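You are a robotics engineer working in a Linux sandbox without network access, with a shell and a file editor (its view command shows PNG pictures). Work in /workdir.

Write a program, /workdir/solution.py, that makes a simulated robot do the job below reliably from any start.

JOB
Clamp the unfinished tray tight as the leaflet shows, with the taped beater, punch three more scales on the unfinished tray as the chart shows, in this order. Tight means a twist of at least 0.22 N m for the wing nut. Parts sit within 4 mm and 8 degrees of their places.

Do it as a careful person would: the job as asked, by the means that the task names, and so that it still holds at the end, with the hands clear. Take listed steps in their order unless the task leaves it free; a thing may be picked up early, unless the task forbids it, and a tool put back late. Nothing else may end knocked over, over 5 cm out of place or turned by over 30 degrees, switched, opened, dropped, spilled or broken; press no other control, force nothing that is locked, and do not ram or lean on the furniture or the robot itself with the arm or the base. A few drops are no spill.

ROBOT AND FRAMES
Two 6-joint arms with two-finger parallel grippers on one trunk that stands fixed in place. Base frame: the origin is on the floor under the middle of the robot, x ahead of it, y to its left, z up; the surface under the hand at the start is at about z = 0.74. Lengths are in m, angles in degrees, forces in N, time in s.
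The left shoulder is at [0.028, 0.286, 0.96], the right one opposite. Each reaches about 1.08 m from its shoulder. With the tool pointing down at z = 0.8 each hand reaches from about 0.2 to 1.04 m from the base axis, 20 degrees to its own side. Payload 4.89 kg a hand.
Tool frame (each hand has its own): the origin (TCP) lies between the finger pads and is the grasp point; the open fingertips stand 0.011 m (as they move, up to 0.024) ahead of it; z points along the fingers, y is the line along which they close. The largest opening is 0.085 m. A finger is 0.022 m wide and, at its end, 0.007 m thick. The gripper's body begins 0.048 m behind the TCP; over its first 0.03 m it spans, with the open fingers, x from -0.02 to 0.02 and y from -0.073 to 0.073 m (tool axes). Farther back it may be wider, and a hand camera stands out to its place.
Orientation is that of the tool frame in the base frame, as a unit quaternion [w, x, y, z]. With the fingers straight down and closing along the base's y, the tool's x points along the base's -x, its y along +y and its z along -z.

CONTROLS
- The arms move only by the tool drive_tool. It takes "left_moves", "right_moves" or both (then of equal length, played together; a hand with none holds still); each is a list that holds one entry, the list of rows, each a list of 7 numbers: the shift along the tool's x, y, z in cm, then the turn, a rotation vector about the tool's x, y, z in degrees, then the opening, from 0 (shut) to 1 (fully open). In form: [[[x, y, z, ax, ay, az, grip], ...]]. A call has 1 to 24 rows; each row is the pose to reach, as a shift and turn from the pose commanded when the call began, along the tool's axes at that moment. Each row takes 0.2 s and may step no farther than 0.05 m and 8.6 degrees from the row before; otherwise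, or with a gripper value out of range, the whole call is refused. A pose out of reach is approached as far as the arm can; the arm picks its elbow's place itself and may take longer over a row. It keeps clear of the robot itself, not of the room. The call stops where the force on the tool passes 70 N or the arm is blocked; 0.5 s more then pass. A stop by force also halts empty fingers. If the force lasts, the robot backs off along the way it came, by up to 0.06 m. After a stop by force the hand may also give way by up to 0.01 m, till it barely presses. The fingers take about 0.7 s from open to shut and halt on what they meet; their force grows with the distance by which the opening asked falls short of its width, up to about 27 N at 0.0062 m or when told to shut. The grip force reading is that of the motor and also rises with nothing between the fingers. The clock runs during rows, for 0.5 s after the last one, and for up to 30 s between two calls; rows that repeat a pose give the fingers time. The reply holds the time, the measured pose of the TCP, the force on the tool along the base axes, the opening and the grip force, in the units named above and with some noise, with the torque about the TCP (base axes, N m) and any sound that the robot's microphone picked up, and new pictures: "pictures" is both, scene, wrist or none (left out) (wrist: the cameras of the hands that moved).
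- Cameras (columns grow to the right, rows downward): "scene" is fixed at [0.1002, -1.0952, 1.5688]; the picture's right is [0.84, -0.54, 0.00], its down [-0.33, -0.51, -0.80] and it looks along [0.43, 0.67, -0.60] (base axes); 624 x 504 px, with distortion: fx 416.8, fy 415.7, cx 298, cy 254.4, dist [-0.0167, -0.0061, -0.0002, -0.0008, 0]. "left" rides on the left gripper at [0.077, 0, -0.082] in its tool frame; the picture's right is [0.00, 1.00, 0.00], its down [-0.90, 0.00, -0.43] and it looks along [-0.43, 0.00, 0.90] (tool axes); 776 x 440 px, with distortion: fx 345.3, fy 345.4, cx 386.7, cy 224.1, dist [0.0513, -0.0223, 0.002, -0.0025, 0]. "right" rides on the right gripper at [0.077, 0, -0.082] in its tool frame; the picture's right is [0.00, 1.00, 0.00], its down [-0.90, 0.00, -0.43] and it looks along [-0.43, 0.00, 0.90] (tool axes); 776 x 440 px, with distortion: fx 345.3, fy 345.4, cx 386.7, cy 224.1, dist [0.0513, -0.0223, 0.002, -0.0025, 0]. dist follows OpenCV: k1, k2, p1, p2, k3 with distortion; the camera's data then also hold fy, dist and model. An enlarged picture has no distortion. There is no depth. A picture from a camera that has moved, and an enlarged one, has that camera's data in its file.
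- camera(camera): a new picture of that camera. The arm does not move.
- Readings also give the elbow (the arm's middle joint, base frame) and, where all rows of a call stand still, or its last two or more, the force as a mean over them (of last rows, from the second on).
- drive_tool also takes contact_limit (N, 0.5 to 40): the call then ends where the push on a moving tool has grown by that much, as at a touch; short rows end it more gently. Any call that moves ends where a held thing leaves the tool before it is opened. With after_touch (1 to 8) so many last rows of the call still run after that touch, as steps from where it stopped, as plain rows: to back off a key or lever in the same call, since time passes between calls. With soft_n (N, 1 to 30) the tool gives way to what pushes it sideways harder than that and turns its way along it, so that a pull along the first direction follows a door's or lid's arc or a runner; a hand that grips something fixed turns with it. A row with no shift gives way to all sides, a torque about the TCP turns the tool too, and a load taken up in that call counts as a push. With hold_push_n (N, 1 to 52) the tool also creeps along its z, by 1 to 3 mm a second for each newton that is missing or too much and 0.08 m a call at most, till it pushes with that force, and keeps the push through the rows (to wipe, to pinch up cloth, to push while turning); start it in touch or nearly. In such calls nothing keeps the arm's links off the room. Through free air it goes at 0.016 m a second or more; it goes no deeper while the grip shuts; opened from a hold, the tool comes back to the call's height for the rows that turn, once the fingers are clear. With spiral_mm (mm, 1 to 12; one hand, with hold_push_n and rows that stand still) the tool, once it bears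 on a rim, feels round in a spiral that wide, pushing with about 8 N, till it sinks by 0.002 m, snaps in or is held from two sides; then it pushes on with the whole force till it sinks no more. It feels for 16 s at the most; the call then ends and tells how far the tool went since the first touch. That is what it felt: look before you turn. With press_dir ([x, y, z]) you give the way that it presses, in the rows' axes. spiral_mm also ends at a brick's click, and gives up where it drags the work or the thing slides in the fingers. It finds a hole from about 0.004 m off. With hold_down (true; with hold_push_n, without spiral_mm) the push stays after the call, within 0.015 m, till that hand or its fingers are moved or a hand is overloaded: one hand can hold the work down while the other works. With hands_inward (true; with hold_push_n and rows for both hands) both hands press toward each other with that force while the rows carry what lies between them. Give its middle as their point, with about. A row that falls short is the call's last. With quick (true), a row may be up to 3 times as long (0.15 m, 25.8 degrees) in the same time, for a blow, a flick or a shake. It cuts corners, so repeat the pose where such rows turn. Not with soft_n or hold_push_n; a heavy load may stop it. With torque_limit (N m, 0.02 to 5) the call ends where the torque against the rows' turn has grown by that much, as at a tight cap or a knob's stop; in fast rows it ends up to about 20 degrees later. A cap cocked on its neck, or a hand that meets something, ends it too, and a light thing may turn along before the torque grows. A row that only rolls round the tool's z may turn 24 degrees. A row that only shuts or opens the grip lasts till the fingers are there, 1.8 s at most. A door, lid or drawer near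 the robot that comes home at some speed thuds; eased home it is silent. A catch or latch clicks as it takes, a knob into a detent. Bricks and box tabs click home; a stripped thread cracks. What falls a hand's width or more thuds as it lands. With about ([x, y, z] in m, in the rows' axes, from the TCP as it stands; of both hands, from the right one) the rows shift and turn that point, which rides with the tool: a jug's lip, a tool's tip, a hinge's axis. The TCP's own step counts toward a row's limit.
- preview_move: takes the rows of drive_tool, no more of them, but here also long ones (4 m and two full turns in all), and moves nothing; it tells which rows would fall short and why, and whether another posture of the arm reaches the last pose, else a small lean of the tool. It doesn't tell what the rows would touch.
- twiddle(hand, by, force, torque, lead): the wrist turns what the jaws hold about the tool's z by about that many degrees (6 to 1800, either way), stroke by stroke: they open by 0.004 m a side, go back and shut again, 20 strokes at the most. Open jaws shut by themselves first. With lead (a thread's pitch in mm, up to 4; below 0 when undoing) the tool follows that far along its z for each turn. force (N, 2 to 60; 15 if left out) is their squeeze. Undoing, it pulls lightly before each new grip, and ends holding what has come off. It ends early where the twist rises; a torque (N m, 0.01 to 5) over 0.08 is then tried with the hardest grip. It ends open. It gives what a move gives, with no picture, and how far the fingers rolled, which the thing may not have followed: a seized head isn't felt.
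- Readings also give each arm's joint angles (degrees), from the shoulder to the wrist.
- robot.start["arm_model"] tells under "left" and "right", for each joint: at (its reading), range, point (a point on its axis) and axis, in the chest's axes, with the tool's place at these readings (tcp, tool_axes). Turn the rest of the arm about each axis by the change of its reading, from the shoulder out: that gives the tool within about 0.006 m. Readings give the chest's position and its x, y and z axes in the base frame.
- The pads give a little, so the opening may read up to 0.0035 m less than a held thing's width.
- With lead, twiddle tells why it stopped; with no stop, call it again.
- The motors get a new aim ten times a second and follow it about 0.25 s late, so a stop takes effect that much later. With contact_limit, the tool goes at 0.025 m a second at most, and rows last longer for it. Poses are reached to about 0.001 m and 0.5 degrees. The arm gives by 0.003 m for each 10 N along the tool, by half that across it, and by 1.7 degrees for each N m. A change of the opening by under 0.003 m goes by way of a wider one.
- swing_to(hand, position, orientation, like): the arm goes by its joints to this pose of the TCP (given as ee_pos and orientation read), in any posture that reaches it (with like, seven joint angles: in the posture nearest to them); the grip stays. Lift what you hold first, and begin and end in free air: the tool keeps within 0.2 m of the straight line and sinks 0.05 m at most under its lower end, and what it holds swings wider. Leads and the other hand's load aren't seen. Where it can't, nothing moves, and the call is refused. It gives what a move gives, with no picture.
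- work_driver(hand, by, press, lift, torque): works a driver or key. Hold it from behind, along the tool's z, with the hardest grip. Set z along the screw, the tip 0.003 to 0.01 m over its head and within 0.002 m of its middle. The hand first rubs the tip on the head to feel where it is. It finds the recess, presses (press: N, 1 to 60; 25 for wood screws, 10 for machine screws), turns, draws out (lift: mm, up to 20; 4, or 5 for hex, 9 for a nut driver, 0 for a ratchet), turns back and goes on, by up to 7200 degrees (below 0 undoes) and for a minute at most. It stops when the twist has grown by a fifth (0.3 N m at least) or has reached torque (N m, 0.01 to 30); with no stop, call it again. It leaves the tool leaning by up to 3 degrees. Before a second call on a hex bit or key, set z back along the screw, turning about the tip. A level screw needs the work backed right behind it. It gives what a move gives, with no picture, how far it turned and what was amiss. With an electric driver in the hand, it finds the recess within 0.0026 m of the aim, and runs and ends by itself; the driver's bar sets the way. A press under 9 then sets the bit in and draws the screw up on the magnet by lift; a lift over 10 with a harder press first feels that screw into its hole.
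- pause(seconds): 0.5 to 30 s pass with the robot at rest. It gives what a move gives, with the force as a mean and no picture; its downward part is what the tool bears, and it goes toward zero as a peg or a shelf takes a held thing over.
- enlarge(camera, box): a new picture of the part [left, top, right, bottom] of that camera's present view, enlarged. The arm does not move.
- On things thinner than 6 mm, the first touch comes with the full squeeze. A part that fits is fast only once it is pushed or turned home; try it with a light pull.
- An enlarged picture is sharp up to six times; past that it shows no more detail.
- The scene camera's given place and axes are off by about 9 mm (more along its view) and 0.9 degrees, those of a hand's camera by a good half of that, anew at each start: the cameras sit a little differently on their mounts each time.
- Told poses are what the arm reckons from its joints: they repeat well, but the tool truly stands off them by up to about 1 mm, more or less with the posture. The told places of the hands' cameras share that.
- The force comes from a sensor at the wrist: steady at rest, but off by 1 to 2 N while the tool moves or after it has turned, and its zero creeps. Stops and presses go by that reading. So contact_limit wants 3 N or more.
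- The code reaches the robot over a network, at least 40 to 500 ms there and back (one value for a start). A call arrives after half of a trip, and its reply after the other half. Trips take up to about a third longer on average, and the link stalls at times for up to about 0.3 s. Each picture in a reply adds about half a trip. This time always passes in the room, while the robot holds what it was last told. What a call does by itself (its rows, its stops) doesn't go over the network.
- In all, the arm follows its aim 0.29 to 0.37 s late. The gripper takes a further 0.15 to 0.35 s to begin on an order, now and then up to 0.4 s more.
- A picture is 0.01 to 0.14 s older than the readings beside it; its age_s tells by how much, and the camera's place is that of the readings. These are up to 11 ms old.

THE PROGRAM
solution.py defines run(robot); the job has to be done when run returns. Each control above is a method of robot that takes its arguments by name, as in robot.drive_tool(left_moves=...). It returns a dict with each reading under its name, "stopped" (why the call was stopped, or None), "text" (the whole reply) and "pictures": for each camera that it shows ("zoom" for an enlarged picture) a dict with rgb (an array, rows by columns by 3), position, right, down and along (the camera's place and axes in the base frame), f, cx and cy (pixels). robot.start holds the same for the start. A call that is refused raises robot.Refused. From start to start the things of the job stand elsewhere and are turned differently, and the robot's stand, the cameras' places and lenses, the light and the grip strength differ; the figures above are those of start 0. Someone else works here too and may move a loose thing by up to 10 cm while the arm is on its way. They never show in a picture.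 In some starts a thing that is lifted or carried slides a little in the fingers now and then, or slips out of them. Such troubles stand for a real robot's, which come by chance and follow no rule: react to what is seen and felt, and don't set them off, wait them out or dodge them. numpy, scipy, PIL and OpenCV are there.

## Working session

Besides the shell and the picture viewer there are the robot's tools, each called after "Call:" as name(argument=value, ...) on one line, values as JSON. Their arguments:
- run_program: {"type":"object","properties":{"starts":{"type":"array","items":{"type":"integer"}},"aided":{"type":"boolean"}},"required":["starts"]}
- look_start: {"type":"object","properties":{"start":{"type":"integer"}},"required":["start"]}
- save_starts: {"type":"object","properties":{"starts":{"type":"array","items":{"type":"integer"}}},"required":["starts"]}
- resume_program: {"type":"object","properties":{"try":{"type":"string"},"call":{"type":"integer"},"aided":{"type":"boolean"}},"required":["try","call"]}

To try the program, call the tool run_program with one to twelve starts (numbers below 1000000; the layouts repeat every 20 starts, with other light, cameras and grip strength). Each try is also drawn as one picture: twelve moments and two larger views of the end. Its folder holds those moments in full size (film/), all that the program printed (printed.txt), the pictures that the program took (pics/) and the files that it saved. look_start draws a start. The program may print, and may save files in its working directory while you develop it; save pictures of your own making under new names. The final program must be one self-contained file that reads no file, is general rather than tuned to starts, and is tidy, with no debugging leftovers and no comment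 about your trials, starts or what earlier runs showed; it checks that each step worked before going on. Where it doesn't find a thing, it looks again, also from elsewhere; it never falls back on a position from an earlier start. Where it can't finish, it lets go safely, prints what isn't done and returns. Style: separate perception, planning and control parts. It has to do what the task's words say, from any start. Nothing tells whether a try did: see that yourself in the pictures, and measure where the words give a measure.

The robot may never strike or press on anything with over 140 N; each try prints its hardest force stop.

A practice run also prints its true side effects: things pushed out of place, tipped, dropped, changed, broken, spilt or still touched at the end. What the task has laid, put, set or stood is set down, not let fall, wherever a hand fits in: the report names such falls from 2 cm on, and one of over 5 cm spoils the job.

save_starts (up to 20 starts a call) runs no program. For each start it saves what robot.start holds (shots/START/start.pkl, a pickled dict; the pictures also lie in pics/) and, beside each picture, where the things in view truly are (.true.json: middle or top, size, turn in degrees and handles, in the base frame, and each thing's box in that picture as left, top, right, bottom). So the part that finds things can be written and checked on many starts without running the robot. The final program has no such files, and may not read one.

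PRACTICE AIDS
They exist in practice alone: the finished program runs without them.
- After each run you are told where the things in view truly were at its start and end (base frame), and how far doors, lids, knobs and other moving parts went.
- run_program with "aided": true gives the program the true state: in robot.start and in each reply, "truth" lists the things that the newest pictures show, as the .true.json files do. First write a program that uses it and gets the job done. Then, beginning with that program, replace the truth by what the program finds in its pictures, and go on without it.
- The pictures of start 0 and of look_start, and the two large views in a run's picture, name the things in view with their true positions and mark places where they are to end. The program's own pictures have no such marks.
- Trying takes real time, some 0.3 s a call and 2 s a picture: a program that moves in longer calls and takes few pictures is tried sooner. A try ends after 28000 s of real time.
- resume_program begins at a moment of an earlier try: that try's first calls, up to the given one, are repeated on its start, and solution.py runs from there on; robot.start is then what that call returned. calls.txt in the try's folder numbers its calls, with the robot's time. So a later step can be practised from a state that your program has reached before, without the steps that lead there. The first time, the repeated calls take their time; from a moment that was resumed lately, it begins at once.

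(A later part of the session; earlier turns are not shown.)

```bash
cd /workdir; cat src/d1_skills.py src/d2_clamp.py
```

```text
# ---- Looking and carrying --------------------------------------------------------------

SURVEY = {"left": [((0.50, 0.10, 1.13), 0, -15), ((0.55, 0.12, 1.13), -85, -15)],
          "right": [((0.42, -0.66, 1.13), 0, -20), ((0.62, -0.68, 1.14), 0, -12), ((0.58, -0.62, 1.14), -90, -8),
                    ((0.58, -0.52, 1.14), 90, -15), ((0.56, -0.20, 1.14), 90, 0), ((0.42, -0.12, 1.14), 0, -25),
                    ((0.56, -0.10, 1.14), -80, -8), ((0.56, -0.10, 1.14), 0, -5)]}
REST = {"left": hand_pose((0.36, 0.56, 1.12)), "right": hand_pose((0.45, -0.66, 1.10))}
SURE = 0.45
HOVER = 0.055


class Worker:
    """Both hands at the bench, with the skills to find, take and set down loose things."""

    def __init__(self, robot):
        readings = dict(robot.start)
        self.left, self.right = Hand(robot, "left", readings), Hand(robot, "right", readings)
        self.bench = None

    def survey(self):
        """Look over the whole table, calibrate both cameras on its grain, and find all the things."""
        views = {}
        self.right.move(hand_pose(*SURVEY["right"][0]))
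        for hand in (self.left, self.right):
            views[hand.side] = []
            for viewpoint in SURVEY[hand.side]:
                hand.move(hand_pose(*viewpoint))
                views[hand.side].append(hand.view())
            if hand is self.left:
                hand.move(REST["left"])
        mounts, agreeing = calibrate(views)
        if agreeing < 200:
            raise Trouble("the views of the table do not agree")
        for hand in (self.left, self.right):
            hand.mount, hand.wood = mounts[hand.side], wood_tint(views[hand.side])
            for view in views[hand.side]:
                view.wood = hand.wood
        self.bench = read_bench(views["left"] + views["right"])
        if self.bench is None:
            raise Trouble("the clamping board is not in view")

    def measure_studs(self):
        """See each stud from two sides: that gives its place, and the camera's error close to the hand."""
        hand, sightings = self.right, []
        for stud in self.bench.studs:
            outward = bearing(place_of(stud) - hand.arm.base)
            sightings.append([])
            for yaw in sorted((outward - 100, outward + 70), key=lambda a: abs(a - hand.arm.attitude(hand.pose)[2])):
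                self.travel(hand, hand_pose(place_of(stud) + 0.06 * Z, yaw, -8))
                sightings[-1].append(hand.view(place_of(stud) - 0.015 * Z, 0.035))
        self.bench.studs, hand.mount = locate_studs(self.bench.studs, sightings, hand.mount)
        first, second = map(place_of, self.bench.studs)
        self.bench.board = shift((first + second) / 2 - STUD_TOP * Z) @ turn(Z, bearing(first - second) - 90)

    def route(self, hand, goal):
        if hand.load:
            balls, centre = loaded_balls(hand.load, hand.hold, hand.width), place_of(hand.hold)
        else:
            balls, centre = hand_balls(max(hand.opening, hand.width)), 0 * Z
        return plan_route(self.bench, hand.arm, hand.pose, goal, balls, centre)

    def travel(self, hand, goal):
        """Go to the goal by a clear route. The other hand gets out of the way first, if it is empty."""
        other = self.left if hand is self.right else self.right
        if not other.load and goal is not REST[hand.side]:
            self.park(other)
        way = self.route(hand, goal)
        if way is None:
            raise Trouble(f"there is no clear way for the {hand.side} hand")
        hand.move(*way[:-1])
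        if not is_near(way[-2], goal, 0.001, 1):
            hand.move(goal, step=0.025)

    def park(self, hand):
        if not is_near(hand.pose, REST[hand.side], 0.02, 5):
            self.travel(hand, REST[hand.side])

    def look_round(self, hand, point, distance, radius, yaws):
        """Views of a place from each of these sides, as far as the hand gets there."""
        views, balls = [], hand_balls(FULL_OPENING)
        hand.opening = FULL_OPENING
        for yaw in yaws:
            for pose in viewpoints(point, distance, yaw):
                if room_at(self.bench, hand.arm, pose, balls, sink=0.015) > TRAVEL_ROOM and self.route(hand, pose):
                    self.travel(hand, pose)
                    views.append(hand.view(point, radius))
                    break
        return views

    def inspect(self, hand, thing, guess):
        """Look from two sides whether a thing lies about here, and take in its exact pose if so."""
        size = max(BULKS[thing.kind])
        views = self.look_round(hand, middle_of(thing.kind, guess), 0.24 + size, size + 0.025, (-60, 30))
        score, pose = examine(self.bench, thing, guess, views)
        thing.lost = score < SURE
        if not thing.lost:
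            thing.pose = pose

    def search(self, hand, thing):
        """Find a thing that is not where it was: near that place first, then all over the table."""
        size = max(BULKS[thing.kind])
        for place in search_places(self.bench, thing):
            views = self.look_round(hand, place, 0.40, 0.25, (80, 0, -80))
            region = place[:2] - size - 0.2, place[:2] + size + 0.2
            for _, pose in candidates(self.bench, thing, views, region)[:3]:
                self.inspect(hand, thing, pose)
                if not thing.lost:
                    return
        raise Trouble(f"the {thing.kind} is nowhere to be seen")

    def confirm(self, hand, thing):
        """Look from where the hand is that a thing lies as believed, and take in its exact pose."""
        view = hand.view(thing.middle(), max(BULKS[thing.kind]) + 0.025)
        score, pose = recheck(thing.kind, thing.pose, view)
        if score < SURE:
            thing.lost = True
            raise Trouble(f"the {thing.kind} is no longer where it was")
        thing.pose = pose

    def seize(self, hand, thing, grasp):
        """Go to a thing, see that it is still there, and shut the fingers on it."""
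        planned = thing.pose
        hand.opening = max(grasp.opening, 0.05) if thing.kind == "strap" and not grasp.cost else grasp.opening
        self.travel(hand, backed(planned @ grasp.pose, HOVER))
        self.confirm(hand, thing)
        if not is_near(planned @ grasp.pose, thing.pose @ grasp.pose, 0.006, 10):
            raise Trouble(f"the {thing.kind} lies otherwise than planned for")
        goal = thing.pose @ grasp.pose
        hand.opening = grasp.opening
        hand.move(backed(goal, 0.025), step=0.02)
        if hand.touch(goal, 8.0, 0.004) and not is_near(hand.pose, goal, 0.003, 5):
            thing.lost = True
            raise Trouble(f"the fingers met something on their way to the {thing.kind}")
        hand.grip(0)
        if not max(0.0012, grasp.width - grasp.give) < hand.width < grasp.width + 0.005:
            thing.lost = True
            hand.grip(grasp.opening)
            raise Trouble(f"the fingers did not close on the {thing.kind} as they should")
        hand.take_load(thing, inverse(hand.pose) @ thing.pose)

    def take(self, hand, thing, grasp):
        self.seize(hand, thing, grasp)
        if thing.kind in SMALL and tilt_of(hand.pose) < 175 and not thing.is_standing():
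            hand.move(backed(hand.pose, HOVER), step=0.02)

    def look_at_load(self, hand):
        thing = hand.load
        view = hand.view(thing.middle(), max(BULKS[thing.kind]) + 0.02)
        thing.pose = refit_held(thing.kind, thing.pose, view)
        hand.hold = inverse(hand.pose) @ thing.pose

    def lower(self, hand, goal):
        """Lower the held thing till it is borne. A small one that stops early feels for its way."""
        thing = hand.load
        for feel in (False, True) if thing.kind in SMALL else (False,):
            if feel:
                hand.drive([np.eye(4)] * 2, hold_push_n=5, spiral_mm=5, press_dir=list(-hand.pose[2, :3]))
            hand.touch(raised(hand.pose, goal[2, 3] - thing.pose[2, 3] - 0.008))
            if thing.pose[2, 3] < goal[2, 3] + 0.005:
                return
        raise Trouble(f"the {thing.kind} does not go down into its place")

    def put(self, hand, goal, opening):
        """Carry the held thing over the goal, set it down, let go, and look at it."""
        thing = hand.load
        above = raised(goal, entry_height(self.bench, thing, goal))
        self.travel(hand, raised(above, 0.012) @ inverse(hand.hold))
        if thing.kind != "tray":
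            self.look_at_load(hand)
        hand.move(above @ inverse(hand.hold), step=0.01)
        self.lower(hand, goal)
        self.release(hand, opening)
        thing.pose = goal
        if thing.kind == "tray":
            self.inspect(hand, thing, goal)
        else:
            self.confirm(hand, thing)

    def release(self, hand, opening):
        hand.forget_load()
        hand.grip(opening)
        hand.move(backed(hand.pose, HOVER), step=0.02)

    def transfer(self, hands, thing, goals, makeshift=False):
        """Set a thing at one of the goals with the first of these hands that can. Tells whether one could."""
        for hand in hands:
            plan = plan_transfer(self.bench, hand.arm, thing, goals, makeshift)
            if plan:
                grasp, goal = plan
                self.take(hand, thing, grasp)
                self.put(hand, goal, grasp.opening)
                return True
        return False

    def lay_aside(self, thing, benches):
        for upright in (False,) if thing.kind == "punch" else (True, False):
            if self.transfer((self.right, self.left), thing, aside_goals(benches, thing, upright), makeshift=True):
                return
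        raise Trouble(f"there is no way to take the {thing.kind}")

    def bring(self, thing, goals, distance, angle, hands=None):
        """One try at having a thing lie at one of its goals; it is laid aside first if it lies badly."""
        if thing.lost:
            self.search(self.right, thing)
        if not any(is_near(thing.pose, goal, distance, angle) for goal in goals):
            if not self.transfer(hands or (self.right,), thing, goals):
                self.lay_aside(thing, [self.bench])
        return not thing.lost and any(is_near(thing.pose, goal, distance, angle) for goal in goals)

    def let_go(self, hand):
        """Leave the hand empty and in free air; what it holds is set down on a free part of the table."""
        if hand.load:
            thing = hand.load
            droop = 0.6 * max(BULKS[thing.kind])
            thing.pose = raised(thing.pose, -droop)
            hand.hold = inverse(hand.pose) @ thing.pose
            for spot in free_spots([self.bench], thing):
                goal = shift(place_of(spot) - thing.middle() + 0.05 * Z) @ hand.pose
                if hand.arm.slack(raised(goal, -0.05 - droop)) > 0 and self.route(hand, goal):
                    self.travel(hand, goal)
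                    break
            hand.touch(raised(hand.pose, TABLE - hand.pose[2, 3]), 8.0)
            hand.forget_load(lost=True)
        if hand.opening == 0:
            hand.grip(min(hand.width + 0.014, FULL_OPENING))
        if hand.pose[2, 3] < TABLE + 0.2:
            hand.move(backed(hand.pose, HOVER), step=0.02)

    def free_hands(self):
        for hand in (self.right, self.left):
            with contextlib.suppress(Trouble):
                self.let_go(hand)

    def persist(self, step, *arguments, tries=8):
        """Try a step till it tells that it is done; after trouble, free the hands first."""
        for _ in range(tries):
            try:
                if step(*arguments):
                    return
            except Trouble as trouble:
                print(f"Trying again: {trouble}.")
                self.free_hands()
        raise Trouble("it did not work in several tries")


# ---- Clamping the tray -----------------------------------------------------------------

THREAD_START, NUT_SEAT, THREAD_PITCH = -0.0152, -0.0227, 0.00125
TIGHT = 0.5


class Clamping:
    """The leaflet's steps: the pad, the tray, two straps, two wing nuts."""

    def __init__(self, worker):
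        self.worker, self.bench, self.hand = worker, worker.bench, worker.right
        self.tray_seat = self.bench.board @ shift(0, 0, BOARD_TOP + PAD_TOP) @ turn(Z, -90)
        self.nuts = []

    def seats(self, kind, stud):
        stud = shift(place_of(stud)) @ turn(Z, yaw_of(self.bench.board) + 90)
        if kind == "strap":
            return any_yaw(raised(stud, HEEL_TOP - STUD_TOP), 180)
        return any_yaw(raised(stud, THREAD_START), 30)

    def lay_pad(self):
        goals = any_yaw(raised(self.bench.board, BOARD_TOP), 30)
        self.worker.persist(self.worker.bring, self.bench.one("pad"), goals, 0.003, 16)

    def keep_in_reach(self, part):
        """Lay a part aside if the tray, once it is on the pad, would leave no room to take it."""
        if part.lost:
            self.worker.search(self.hand, part)
        later = self.bench.after({self.bench.one("tray"): self.tray_seat})
        if plan_transfer(later, self.hand.arm, part, self.seats(part.kind, self.bench.studs[0])):
            return True
        self.worker.transfer(self.hand, part, self.worker.plan_aside(self.hand, part, [self.bench, later]))
        return False

    def seat_tray(self, tray):
        """Set the tray on the pad, then push it to the very middle with the fingertips at its rim."""
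        hand, middle = self.hand, place_of(self.tray_seat)
        if not self.worker.bring(tray, [self.tray_seat], 0.011, 5):
            return False
        if not is_near(tray.pose, self.tray_seat, 0.0016, 5):
            for way in heading(np.arange(45.0, 360, 90)):
                if (place_of(tray.pose) - middle) @ way > 0.0008:
                    rim = middle + (TRAY_RADIUS + 0.0092) * way + (TRAY_TOP + 0.015) * Z
                    goal = hand_pose(rim, wrap(bearing(way), 180))
                    hand.opening = 0.002
                    self.worker.travel(hand, shift(0.016 * way) @ goal)
                    hand.touch(goal, 15.0, 0.002)
                    hand.move(shift(0.008 * way) @ goal, shift(0.008 * way + HOVER * Z) @ goal)
            self.worker.inspect(hand, tray, self.tray_seat)
        return not tray.lost and is_near(tray.pose, self.tray_seat, 0.002, 5)

    def lay_tray(self):
        for part in self.bench.all("nut") + self.bench.all("strap"):
            self.worker.persist(self.keep_in_reach, part)
        self.worker.persist(self.seat_tray, self.bench.one("tray"), tries=10)

    def fit_pair(self, kind, angle):
        """Put one part of this kind over each stud, the left one on the left."""
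        parts = sorted(self.bench.all(kind), key=lambda part: -part.pose[1, 3])
        for part, stud in zip(parts, self.bench.studs):
            self.worker.persist(self.worker.bring, part, self.seats(kind, stud), 0.003, angle)
        return parts

    def lay_straps(self):
        self.fit_pair("strap", 6)

    def start_nuts(self):
        self.nuts = list(zip(self.fit_pair("nut", 16), self.bench.studs))

    def over_nut(self, nut, stud, offset, lowest):
        """The upright hand on the stud's axis at the nut's height, turned by offset from its wings."""
        ahead = bearing(place_of(stud) - self.hand.arm.base) - 15
        yaw = ahead + lowest + (yaw_of(nut.pose) + offset - ahead - lowest) % 180
        return hand_pose((*stud[:2, 3], nut.pose[2, 3] + 0.0285), yaw), yaw - ahead - lowest

    def reach_nut(self, nut, stud, offset, lowest, opening):
        """See how the wings stand and bring the open fingers down round them."""
        hand = self.hand
        hand.opening = 0.06
        self.worker.travel(hand, raised(self.over_nut(nut, stud, offset, lowest)[0], HOVER))
        score, pose = wing_pose(nut.pose, hand.view(nut.middle(), 0.045))
        if score < 0.3:
            raise Trouble("the wing nut is not to be seen on its stud")
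        nut.pose = pose
        goal, stroke = self.over_nut(nut, stud, offset, lowest)
        hand.opening = opening
        hand.move(raised(goal, 0.03), step=0.04)
        if hand.touch(goal, 8.0, 0.004):
            raise Trouble("the fingers met the wing nut")
        return stroke

    def run_down(self, nut, stud, depth):
        """Turn a nut by half turns, pinched by its wing tips, till it bears or is this deep on the stud."""
        hand = self.hand
        stroke = self.reach_nut(nut, stud, 90, -90, 0.058)
        hand.grip(0)
        while True:
            if hand.width < 0.04:
                raise Trouble("the fingers missed the wing tips")
            before, idle = hand.pose, hand.reading("ft_torque")[2]
            rolls = [turn(Z, angle) for angle in np.linspace(0, stroke, int(stroke / 23) + 2)[1:]]
            bears = hand.drive(rolls, torque_limit=0.22)
            bears = bears or hand.width < 0.04 or hand.reading("ft_torque")[2] - idle > 0.16
            turned = apart(before, hand.pose)[1]
            nut.pose = raised(nut.pose, -THREAD_PITCH * turned / 360) @ turn(Z, -turned)
            if bears or nut.pose[2, 3] < stud[2, 3] + depth:
                break
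            stroke = 180
            back = [turn(Z, angle) for angle in np.linspace(0, -180, 9)]
            axis = shift(stud[:2, 3], nut.pose[2, 3] + 0.0285)
            sunk = shift(place_of(inverse(hand.pose) @ axis)) @ back[-1]
            hand.drive(back + [sunk, sunk], [0.058] * 10 + [0])
        hand.grip(0.058)
        hand.move(raised(hand.pose, 0.04))
        return bears or depth > NUT_SEAT

    def tighten(self, nut, stud):
        """Turn a nut with both fingers as a fork behind its wings, till the wrist feels it tight."""
        hand = self.hand
        stroke = self.reach_nut(nut, stud, 0, -20, 0.028) + 140
        hand.drive([turn(Z, 15), turn(Z, 30), turn(Z, 30)])
        idle, twist, turned = hand.reading("ft_torque")[2], 0.0, 30
        while twist < TIGHT and turned < stroke - 24:
            before = hand.pose
            hand.drive([turn(Z, angle) for angle in range(1, 25)], torque_limit=max(TIGHT - twist, 0.05))
            twist = abs(hand.reading("ft_torque")[2] - idle)
            turned += max(apart(before, hand.pose)[1], 1)
        nut.pose = nut.pose @ turn(Z, min(0, 44 - turned))
        hand.drive([turn(Z, -20)])
        hand.drive([turn(Z, -10)])
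        hand.move(raised(hand.pose, 0.04))
        return twist >= TIGHT

    def tighten_nuts(self):
        """Bring both nuts down before either is tightened, so that the tray stays level."""
        first, second = self.nuts
        self.worker.persist(self.run_down, *first, NUT_SEAT + 0.0008, tries=4)
        for nut in (second, first):
            self.worker.persist(self.run_down, *nut, NUT_SEAT - 0.004, tries=4)
        for nut in (first, second, first):
            self.worker.persist(self.tighten, *nut)
```

```bash
cd /workdir; cat src/d3_punch.py src/d9_job.py dev/x2.py dev/log.py dev/lib.py dev/ed.py dev/t10.py dev/wd.py
```

```text
# ---- Punching the scales ---------------------------------------------------------------

PUNCH_GRASP = Grasp(hand_pose(0.060 * Z, 45, 55) @ shift(0, 0, -0.012), 0.0122, 0.034)
STRIKING_SPOT, LEVELLING_SPOT = 0.08, -0.12
SWING = np.array([0.294, 0.147, 0, 0.147]) - 0.082
BLOWS = 5


class Punching:
    """The chart's steps. The left hand stands the punch on the tray, the right one swings the beater."""

    def __init__(self, worker):
        self.worker, self.bench, self.left, self.right = worker, worker.bench, worker.left, worker.right
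        self.tray, self.punch, self.beater = map(self.bench.one, ("tray", "punch", "beater"))
        self.beater_grasp = None

    def take_beater(self):
        if self.beater.lost:
            self.worker.search(self.right, self.beater)
        plan = plan_transfer(self.bench, self.right.arm, self.beater, [REST["right"] @ DOWN])
        if plan is None:
            self.worker.lay_aside(self.beater, [self.bench])
            return False
        self.beater_grasp = plan[0]
        self.worker.take(self.right, self.beater, self.beater_grasp)
        self.worker.park(self.right)
        return True

    def twist_punch(self, yaw):
        """Turn the punch in its block, pinched at its head, till its round side faces this way."""
        hand, change = self.left, wrap(yaw - yaw_of(self.punch.pose))
        if abs(change) > 8:
            flat = 45 * round((-30 - change / 2 - yaw_of(self.punch.pose)) / 45)
            self.worker.seize(hand, self.punch, Grasp(hand_pose(0.098 * Z, flat), 0.011, 0.03))
            hand.move(hand.pose @ turn(Z, -change))
            self.worker.release(hand, 0.03)

    def take_punch(self):
        self.twist_punch(-90)
        self.worker.take(self.left, self.punch, PUNCH_GRASP)
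        self.left.move(raised(self.left.pose, 0.05), step=0.012)

    def beater_over(self, slot, spot):
        """The level beater, across the left hand and a little away from it, with this spot on the punch."""
        return slot @ turn(Z, 135) @ shift(-spot, -0.006, PUNCH_LENGTH)

    def look_at_slot(self, slot, height, radius):
        """A view past the beater of a place this high over a slot, tied to the chasing round it."""
        hand = self.right
        lookout = self.beater_over(slot, 0.10) @ shift(0, -0.125, 0.06) @ DOWN
        if not is_near(hand.pose, lookout, 0.005, 2):
            self.worker.travel(hand, lookout)
        view = hand.view(place_of(slot) + height * Z, radius)
        view.hide(self.beater.pose, [[(-half, half) for half in BEATER_HALF] + [(0, BEATER_TOP)]], 0.004)
        view.hide(self.left.pose, finger_boxes(self.left.width), 0.002)
        tie_to_tray(view, self.tray.pose)
        return view

    def look_at_punch(self, slot, touching):
        view = self.look_at_slot(slot, 0.045 if touching else 0.07, 0.05 if touching else 0.07)
        score, pose = locate_punch(self.punch.pose, view, self.left.pose, slot[2, 3] if touching else None)
        self.punch.pose, self.left.hold = pose, inverse(self.left.pose) @ pose

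    def stand_punch(self, slot):
        """Stand the punch upright on a slot, lightly pressed on, and see that it is truly there."""
        hand = self.left
        for _ in range(3):
            hand.move(raised(slot, 0.006) @ inverse(hand.hold), step=0.012)
            if not hand.touch(raised(slot, -0.006) @ inverse(hand.hold), 3.0, 0.001):
                raise Trouble("the punch does not meet the tray")
            hand.follow([raised(hand.pose, -0.001)])
            self.look_at_punch(slot, touching=True)
            if is_near(self.punch.pose, slot, 0.0006, 3):
                return
            hand.follow([raised(hand.pose, 0.005)])
        raise Trouble("the punch does not come to stand on its place")

    def strike(self, slot):
        """One blow. It knocks the beater's head up between the fingers, so its butt is pressed back after."""
        hand = self.right
        self.worker.look_at_load(hand)
        contact = self.beater_over(slot, STRIKING_SPOT) @ inverse(hand.hold)
        swing = [raised(contact, height) @ turn(Y, -150 * height) for height in SWING]
        hand.move(raised(hand.pose, 0.03), swing[0])
        hand.move(swing[0])
        if hand.follow(swing[1:], quick=True):
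            raise Trouble("the blow was stopped")
        self.left.check_load()
        press = self.beater_over(slot, LEVELLING_SPOT) @ inverse(hand.hold)
        hand.move(raised(contact, 0.12), raised(press, 0.12), press, press, raised(press, 0.04))


# ---- The job ---------------------------------------------------------------------------


def look_over(worker):
    worker.survey()
    for thing in worker.bench.things:
        if thing.lost:
            worker.search(worker.right, thing)
            thing.home = thing.pose
    worker.measure_studs()
    return True


def run(robot):
    worker = Worker(robot)
    worker.persist(look_over, worker, tries=3)
    clamping = Clamping(worker)
    for step in (clamping.lay_pad, clamping.lay_tray, clamping.lay_straps, clamping.start_nuts,
                 clamping.tighten_nuts):
        step()
    worker.travel(worker.right, REST["right"])
def quick_setup(robot):
    w=Worker(robot); w.persist(look_over,w,tries=3); c=Clamping(w); c.lay_pad()
    w.persist(w.bring,w.bench.one('tray'),[c.tray_seat],.011,5); return w,c
def experiment(robot):
    w,c=quick_setup(robot); p=Punching(w); L,R=w.left,w.right
    w.persist(p.take_beater); p.take_punch(); checkpoint('tools')
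    for row in(2,):
        slot=p.tray.pose@slot_pose(row,FIELD_SPANS[row][0]-1); log('slot',ps(slot))
        w.travel(L,raised(slot,.04)@inverse(L.hold)); L.view(place_of(p.punch.pose)+.012*Z,.025); p.look_at_punch(slot,False)
        for n in(1,1,1,1,1,2):
            try: p.stand_punch(slot)
            except Trouble as e: log(e); L.touch(raised(L.pose,-.01),3,.001); L.follow([raised(L.pose,-.001)])
            for k in range(n): p.strike(slot)
            p.look_at_punch(slot,True)
            L.move(raised(L.pose,.03)); p.look_at_slot(slot,0,.025); log('cut',D['n']); L.view(place_of(slot),.012)

# ================= DEV ONLY =================
import pickle, time, traceback
np.set_printoptions(precision=4,suppress=True,linewidth=200)
D=dict(n=0,views={},truth=[],log=[],W=None)
def log(*a,show=False):
    t=D['W'].right.readings['time_s'] if D['W'] else 0
    s=f'{t:6.1f} '+' '.join(str(x) for x in a); D['log'].append(s)
    if show: print(s)
def ps(T): return f'({T[0,3]*1000:.1f},{T[1,3]*1000:.1f},{T[2,3]*1000:.1f} y{yaw_of(T):.1f} t{tilt_of(T):.1f})'
def terr(th):
    c=[t for t in D['truth'] if th.kind in t['name']]
    if not c: return 'no truth'
    t=min(c,key=lambda t:np.linalg.norm(t['centre']-th.middle()))
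    return f"err{((th.middle()-t['centre'])*1000).round(1)} yaw{wrap(yaw_of(th.pose)-t['yaw'],180 if th.kind in('nut','strap') else 360):.1f} tilt {tilt_of(th.pose):.1f}/{t['tilt']}"
class Spy:
    def __init__(s,r): s.r=r; s.start=r.start; s.Refused=r.Refused
    def __getattr__(s,n):
        def f(**k):
            D['n']+=1; o=getattr(s.r,n)(**k)
            if n in('camera','enlarge'): D['truth']=o.get('truth') or []; D['pic']=list(o['pictures'].values())[0]
            ex=[l for l in o['text'].split('\n') if l.startswith('heard')]
            if o.get('stopped') or ex: log('   call',D['n'],[x for x in k if 'moves' not in x],(o['stopped'] or '')[:110],ex or '')
            return o
        return f
def patch(cls,name,after=None,before=None):
    f=getattr(cls,name)
    def g(*a,**k):
        if before: before(*a,**k)
        r=None
        try: r=f(*a,**k); return r
        except Trouble as e: r='!'+str(e); raise
        finally:
            if after: after(r,*a,**k)
    setattr(cls,name,g)
def keep(v,h,*a,**k):
    p=dict(D['pic']); p['rgb']=cv2.imencode('.png',np.asarray(p['rgb'],np.uint8))[1]
    D['views'][D['n']]=dict(pic=p,args=(h.reading('ee_pos'),h.width,h.mount,h.wood),side=h.side,truth=D['truth'],things=[(t.kind,t.pose) for t in D['W'].bench.things] if D['W'].bench else [])
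patch(Worker,'__init__',lambda r,w,*a:D.update(W=w))
patch(Hand,'view',keep)
patch(Worker,'survey',lambda r,w:log('survey',r,*[f'{t.kind}{"LOST" if t.lost else ps(t.pose)}' for t in w.bench.things],'fronts',(np.percentile(w.bench.fronts,[0,100])-w.bench.board[0,3]).round(3)))
patch(Worker,'measure_studs',lambda r,w:log('studs',r,*map(ps,w.bench.studs),ps(w.bench.board)))
patch(Worker,'confirm',lambda r,w,h,t:log(' confirm',D['n'],t.kind,f'{D.get("score",0):.2f}',ps(t.pose),terr(t),r or ''))
patch(Worker,'look_at_load',lambda r,w,h:log(' load',D['n'],h.load.kind,'slid',(1000*(h.hold-D['hold'])[:3,3]).round(1),f'{apart(h.hold,D["hold"])[1]:.1f}',terr(h.load)),lambda w,h:D.update(hold=h.hold))
patch(Worker,'seize',lambda r,w,h,t,g:log('take',D['n'],t.kind,ps(h.pose),'w',h.width,'cost',g.cost,r or ''))
patch(Worker,'put',lambda r,w,h,g,*a:log('put',D['n'],ps(g),r or ''))
patch(Worker,'search',lambda r,w,h,t:log('search',D['n'],t.kind,ps(t.pose),terr(t),r or ''))
patch(Hand,'touch',lambda r,h,g,*a,**k:log('  touch',r,'left',(1000*(h.pose-g)[:3,3]).round(1),'F',h.reading('ft_force')))
patch(Clamping,'reach_nut',lambda r,c,n,*a:log(' nut',D['n'],r,terr(n)))
patch(Clamping,'run_down',lambda r,c,n,s,d:log('run_down',D['n'],r,f'{(n.pose[2,3]-s[2,3])*1000:.1f}'))
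patch(Clamping,'tighten',lambda r,c,n,s:log('tighten',D['n'],r))
patch(Hand,'drive',lambda r,h,*a,**k:k.get('torque_limit') and log('  roll',f'{yaw_of(h.pose):.1f}','w',h.width,'F',h.reading('ft_force'),'T',h.reading('ft_torque')))
_refit=recheck
def recheck(*a,**k):
    r=_refit(*a,**k); D['score']=r[0]; return r
_run=run
def run(robot):
    t0=time.process_time()
    try: (globals().get('experiment') or _run)(Spy(robot))
    except Abort: log('ABORT',show=True)
    except Exception as e: log('EXC',traceback.format_exc()); print('EXC',traceback.extract_tb(e.__traceback__)[-1].name,repr(e)[:150])
    log('end calls',D['n'],f'cpu {time.process_time()-t0:.0f}',show=True)
    open('log.txt','w').write('\n'.join(D['log'])+'\n'); pickle.dump(D['views'],open('views.pkl','wb')); pickle.dump(D['states'],open('states.pkl','wb'))
patch(Worker,'inspect',lambda r,w,h,t,g:log(' inspect',D['n'],t.kind,f'{D.get("score",0):.2f}','LOST' if t.lost else ps(t.pose),terr(t),r or ''))
_examine=examine
def examine(*a,**k):
    r=_examine(*a,**k); D['score']=r[0]; return r
import builtins,collections
D['said']=collections.Counter(); D['states']={}
class Abort(BaseException): pass
def print(*a):
    s=' '.join(map(str,a))
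    if s.startswith('Trying'):
        log(s); D['said'][s]+=1; s=f"{D['W'].right.readings['time_s']:.0f} {s[14:]}"
    builtins.print(s)
    if max(D['said'].values(),default=0)>=D.get('repeat',3) and 'slipped' not in D['said'].most_common(1)[0][0]: D['said'].clear(); raise Abort(s)
def checkpoint(name):
    w=D['W']; b=dict(w.bench.__dict__); b['things']=[dict(kind=t.kind,home=t.home,pose=t.pose,held=t.held,lost=t.lost) for t in w.bench.things]; b.pop('grid'); b['inland']=b['inland']>0
    D['states'][name]=dict(n=D['n'],bench=b,hands={h.side:dict(opening=h.opening,mount=h.mount,wood=h.wood,hold=h.hold,held_width=h.held_width,load=h.load and h.load.kind) for h in(w.left,w.right)})
    log('== checkpoint',name,D['n'])
for _n in('lay_tray','start_nuts','tighten_nuts'): patch(Clamping,_n,lambda r,c,_n=_n:checkpoint(_n))
_lp=locate_punch
def locate_punch(pose,view,holder,floor=None):
    r=_lp(pose,view,holder,floor); t=Thing('punch',r[1]); L=D['W'].left
    D['views'][D['n']]['extra']=dict(holder=holder,width=L.width,floor=floor)
    log(' punch',D['n'],f'{r[0]:.2f}',ps(r[1]),'moved',(1000*(r[1]-pose)[:3,3]).round(1),'tie',(1000*(view.pose-view.tool@CAMERA@D['W'].right.mount)[:2,3]).round(1),terr(t),'F',L.reading('ft_force'))
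    return r
import glob,pickle,time,sys,os
import numpy as np
np.set_printoptions(precision=4,suppress=True,linewidth=170)
for _f in sorted(glob.glob('/workdir/src/*.py')): exec(compile(open(_f).read(),_f,'exec'))
S37=[20,21,22,23,26,29,30,31,32,33,35,38]
def raw37(s): return pickle.load(open(f'/workdir/runs/037_start{s}/o.pkl','rb'))
def load37(s):
    d=raw37(s); m=pickle.load(open(f'/workdir/runs/037_start{s}/mount.pkl','rb'))
    return {n:View(p,p['tool'][:3,3],p['width'],m['left' if n in('l0','l1') else 'right']) for n,p in d.items() if n!='truth'},d
def u8(a,lo=0,hi=255):
    a=np.clip((np.asarray(a,float)-lo)/(hi-lo)*255,0,255).astype(np.uint8); return np.ascontiguousarray(np.dstack([a]*3) if a.ndim==2 else a)
def mont(ims,cols,name='a',W=1600,labels=None):
    w=W//cols; h=int(max(i.shape[0]/i.shape[1] for i in ims)*w); out=[]
    for k,i in enumerate(ims):
        i=cv2.resize(u8(i),(w,int(w*i.shape[0]/i.shape[1])),interpolation=cv2.INTER_AREA if i.shape[1]>w else cv2.INTER_LINEAR); o=np.zeros((h,w,3),np.uint8); o[:len(i)]=i[:h]
        if labels: cv2.putText(o,str(labels[k]),(3,14),0,.45,(0,255,0),1)
        out.append(o)
    while len(out)%cols: out.append(out[0]*0)
    cv2.imwrite(f'/workdir/view/{name}.png',np.vstack([np.hstack(out[i:i+cols]) for i in range(0,len(out),cols)])[...,::-1])
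def dots(im,px,c=(0,255,0),r=1):
    for p in np.reshape(px,(-1,2)):
        if abs(p).max()<5000: cv2.circle(im,(int(p[0]*16),int(p[1]*16)),int(r*16),c,-1,cv2.LINE_AA,4)
    return im
def load37(s):
    d=raw37(s); m=pickle.load(open(f'/workdir/runs/037_start{s}/mount.pkl','rb'))
    V={n:View(p,p['tool'][:3,3],p['width'],m['left' if n in('l0','l1') else 'right']) for n,p in d.items() if n!='truth'}
    w=wood_tint([V[f'r{i}'] for i in range(8)]); wl=wood_tint([V['l0'],V['l1']])
    for n,v in V.items(): v.wood=wl if n in('l0','l1') else w
    return V,d
def tpose(t): return shift(t['centre'][:2],t['foot_top_z'][0])@turn(Z,t['yaw'])
def draw(v,shape,pose,im=None,c=(0,255,0),r=1,crop=None):
    im=u8(v.rgb*(.6+.4*v.clear[...,None])) if im is None else im; P=[]
    for cue,p,n in shape.outline(pose,v): P.append(v.project(moved(pose,p))); dots(im,P[-1],c,r)
    if crop and P:
        P=np.vstack(P); m=(P.min(0)+P.max(0))/2; h=int(np.ptp(P,axis=0).max()*crop); im=cv2.getRectSubPix(im,(h,h),tuple(map(float,m)))
    return im
import json
def true_bench(s):
    th={}
    for c in ['scene','left','right']:
        for t in json.load(open(f'/workdir/shots/{s}/pics/000_{c}.true.json'))['things']: th[(t['name'],str(t.get('centre')))]=t
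    T=[t for t in th.values() if t['name'].split()[-1] in BULKS]
    P=[t for t in T if 'punch' in t['name']]
    if not P: return None,None
    P=P[0]['centre']; B=shift(P[0]-.184,P[1]-.16,TABLE); g=Grid(*BENCH,.005); x,y=g.xy[...,0],g.xy[...,1]
    b=Bench(B,g,(x>B[0,3]-.2)&(x<B[0,3]+.58)&(y<B[1,3]+.34)); b.block=shift(P[:2],TABLE); b.things=[Thing(t['name'].split()[-1],tpose(t)) for t in T]
    b.note_tall_things((x>B[0,3]+.58)|((x>B[0,3]+.36)&(abs(y-B[1,3])<.22)))
    return b,pickle.load(open(f'/workdir/shots/{s}/start.pkl','rb'))
def runviews(run,s):
    d=pickle.load(open(f'/workdir/runs/{run:03d}_start{s}/views.pkl','rb')); out={}
    for n,e in d.items():
        p=dict(e['pic']); p['rgb']=cv2.imdecode(p['rgb'],1); v=View(p,*e['args']); v.truth=e['truth']; v.things=e['things']; v.side=e['side']; v.extra=e.get('extra'); out[n]=v
    return out
def vtruth(v,kind,near=None):
    c=[t for t in v.truth if kind in t['name']]; near=place_of(v.tool) if near is None else near
    return min(c,key=lambda t:np.linalg.norm(t['centre']-near))
def sub(f,a,b,n=1):
    import glob
    p=glob.glob(f'/workdir/src/{f}*')[0]; s=open(p).read()
    assert s.count(a)>=1,('missing',f,a[:60]); assert n!=1 or s.count(a)==1,('many',f,a[:60])
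    open(p,'w').write(s.replace(a,b))
def between(f,a,b,new):
    import glob
    p=glob.glob(f'/workdir/src/{f}*')[0]; s=open(p).read(); i=s.index(a); j=s.index(b,i+1) if b else len(s)
    open(p,'w').write(s[:i]+new+s[j:])
from lib import *
S=[true_bench(s) for s in range(20)]
print(sorted({(round(b.board[0,3],2),round(b.board[1,3],2)) for b,_ in S}).__repr__().replace('np.float64',''))
st=S[0][1]; R,L=Arm('right',st),Arm('left',st)
print([Arm('right',s).base.round(3) for _,s in S[:4]])
def gap(a,b): return (np.linalg.norm(a[:,None,:3]-b[None,:,:3],axis=2)-a[:,None,3]-b[None,:,3]).min()
for lh,by,lean in((45,135,0),(45,135,-15),(0,90,0),(0,270,0),(0,255,0),(45,295,0)):
    o=[]
    for bx,byy in((.455,-.23),(.455,-.08),(.555,-.23),(.555,-.08)):
      res=[]
      for row in(0,2):
        slot=shift(bx,byy,.784)@turn(Z,-90)@slot_pose(row,FIELD_SPANS[row][0]-1)
        lp=slot@hand_pose(.06*Z,lh,55)@shift(0,0,-.012); la=L.balls(lp); lb=moved_balls(lp,hand_balls(.012))
        G=hand_pose((-.02,0,.025),0,lean); over=lambda s: slot@turn(Z,by)@shift(-s,-.006*np.sign(np.sin(np.radians(by-lh))),.096)
        sw=[raised(over(.08)@G,h)@turn(Y,-150*h) for h in SWING]; P=sw+[over(-.12)@G]
        sl=min(R.slack(p) for p in P)
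        if any(R.posture(p) is None for p in P): res.append((-1,0,0,0,0,0)); continue
        J=np.array([R.posture(p)[0] for p in sw[:3]])
        res.append((sl,L.slack(lp),-abs(wrap(np.diff(J,axis=0))).max()*5,1000*min(gap(np.vstack([la,lb]),R.balls(p)) for p in P),1000*min(gap(np.vstack([la,lb]),moved_balls(p,hand_balls(.047))) for p in P),1000*min(R.own_room(p,moved_balls(p,np.vstack([hand_balls(.047),[[0,0,-.242,.048]]]))) for p in P)))
      o.append(str(np.min(res,0).round().astype(int)))
    print(lh,by,lean,*o)
# wd.py pattern... : width of the new arc near the picture centre (ortho-rectified on z=.795)
import sys,cv2,numpy as np,pickle,glob
from scipy.ndimage import map_coordinates as mc
from scipy.optimize import minimize
def prof(p,c,hdg,rs,angs,z=.795):
    a=np.radians(hdg+angs); P=np.stack([c[0]+np.outer(np.cos(a),rs),c[1]+np.outer(np.sin(a),rs),np.full((len(a),len(rs)),z)],-1)-p['position']
    zc=P@p['along']; return mc(p['g'],[p['cy']+p['f']*(P@p['down'])/zc,p['cx']+p['f']*(P@p['right'])/zc],order=1)
for pat in sys.argv[1:]:
  for f in sorted(glob.glob(f'runs/{pat}/o.pkl'),key=lambda s:int(s.split('start')[1].split('/')[0])):
    for n,p in pickle.load(open(f,'rb')).items():
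        if not isinstance(p,dict) or 'rgb' not in p: continue
        p['g']=p['rgb'].astype(float).mean(2); o=np.array(p['position']); al=np.array(p['along'])+(388-p['cx'])/p['f']*np.array(p['right'])+(221-p['cy'])/p['f']*np.array(p['down']); c0=(o+al*(.795-o[2])/al[2])[:2]
        hdg=p.get('hdg',-90); A=np.linspace(-75,75,31)
        def sc(c,r=.0064):
            q=prof(p,c,hdg,r+np.array([-.0009,0,.0009]),A); return np.mean(np.clip(q[:,1]-np.maximum(q[:,0],q[:,2]),-5,25))
        G=[(sc(c0+[x,y],r),x,y,r) for x in np.arange(-.008,.008,.0004) for y in np.arange(-.016,.016,.0004) for r in(.006,.0065,.007)]
        s,x,y,r=max(G)
        def f2(v):
            q=prof(p,c0+v[:2]/1e3,hdg,v[2]/1e3+np.array([-.0009,-.0002,0,.0002,.0009]),A); return -np.mean(q[:,1:4].mean(1)-(q[:,0]+q[:,4])/2)
        v=minimize(f2,np.array([x,y,r])*1e3,method='Nelder-Mead',options=dict(initial_simplex=np.array([x,y,r])*1e3+np.vstack([np.zeros(3),.15*np.eye(3)]))).x/1e3
        d=np.linspace(-.001,.001,41); q=prof(p,c0+v[:2],hdg,v[2]+d,np.r_[-75:-50:2,50:75:2]); bg=(q[:,:4].mean(1)+q[:,-4:].mean(1))/2
        e=q-bg[:,None]; w=np.median(e.sum(1)/e.max(1))*.05*.0064/v[2]
        print(f[5:8],f.split('start')[1].split('/')[0],n,'| score %.0f r %.1f width %.2f peak %.0f bg %.0f'%(s,v[2]*1e3,w,np.median(q.max(1)),np.median(bg)))
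```

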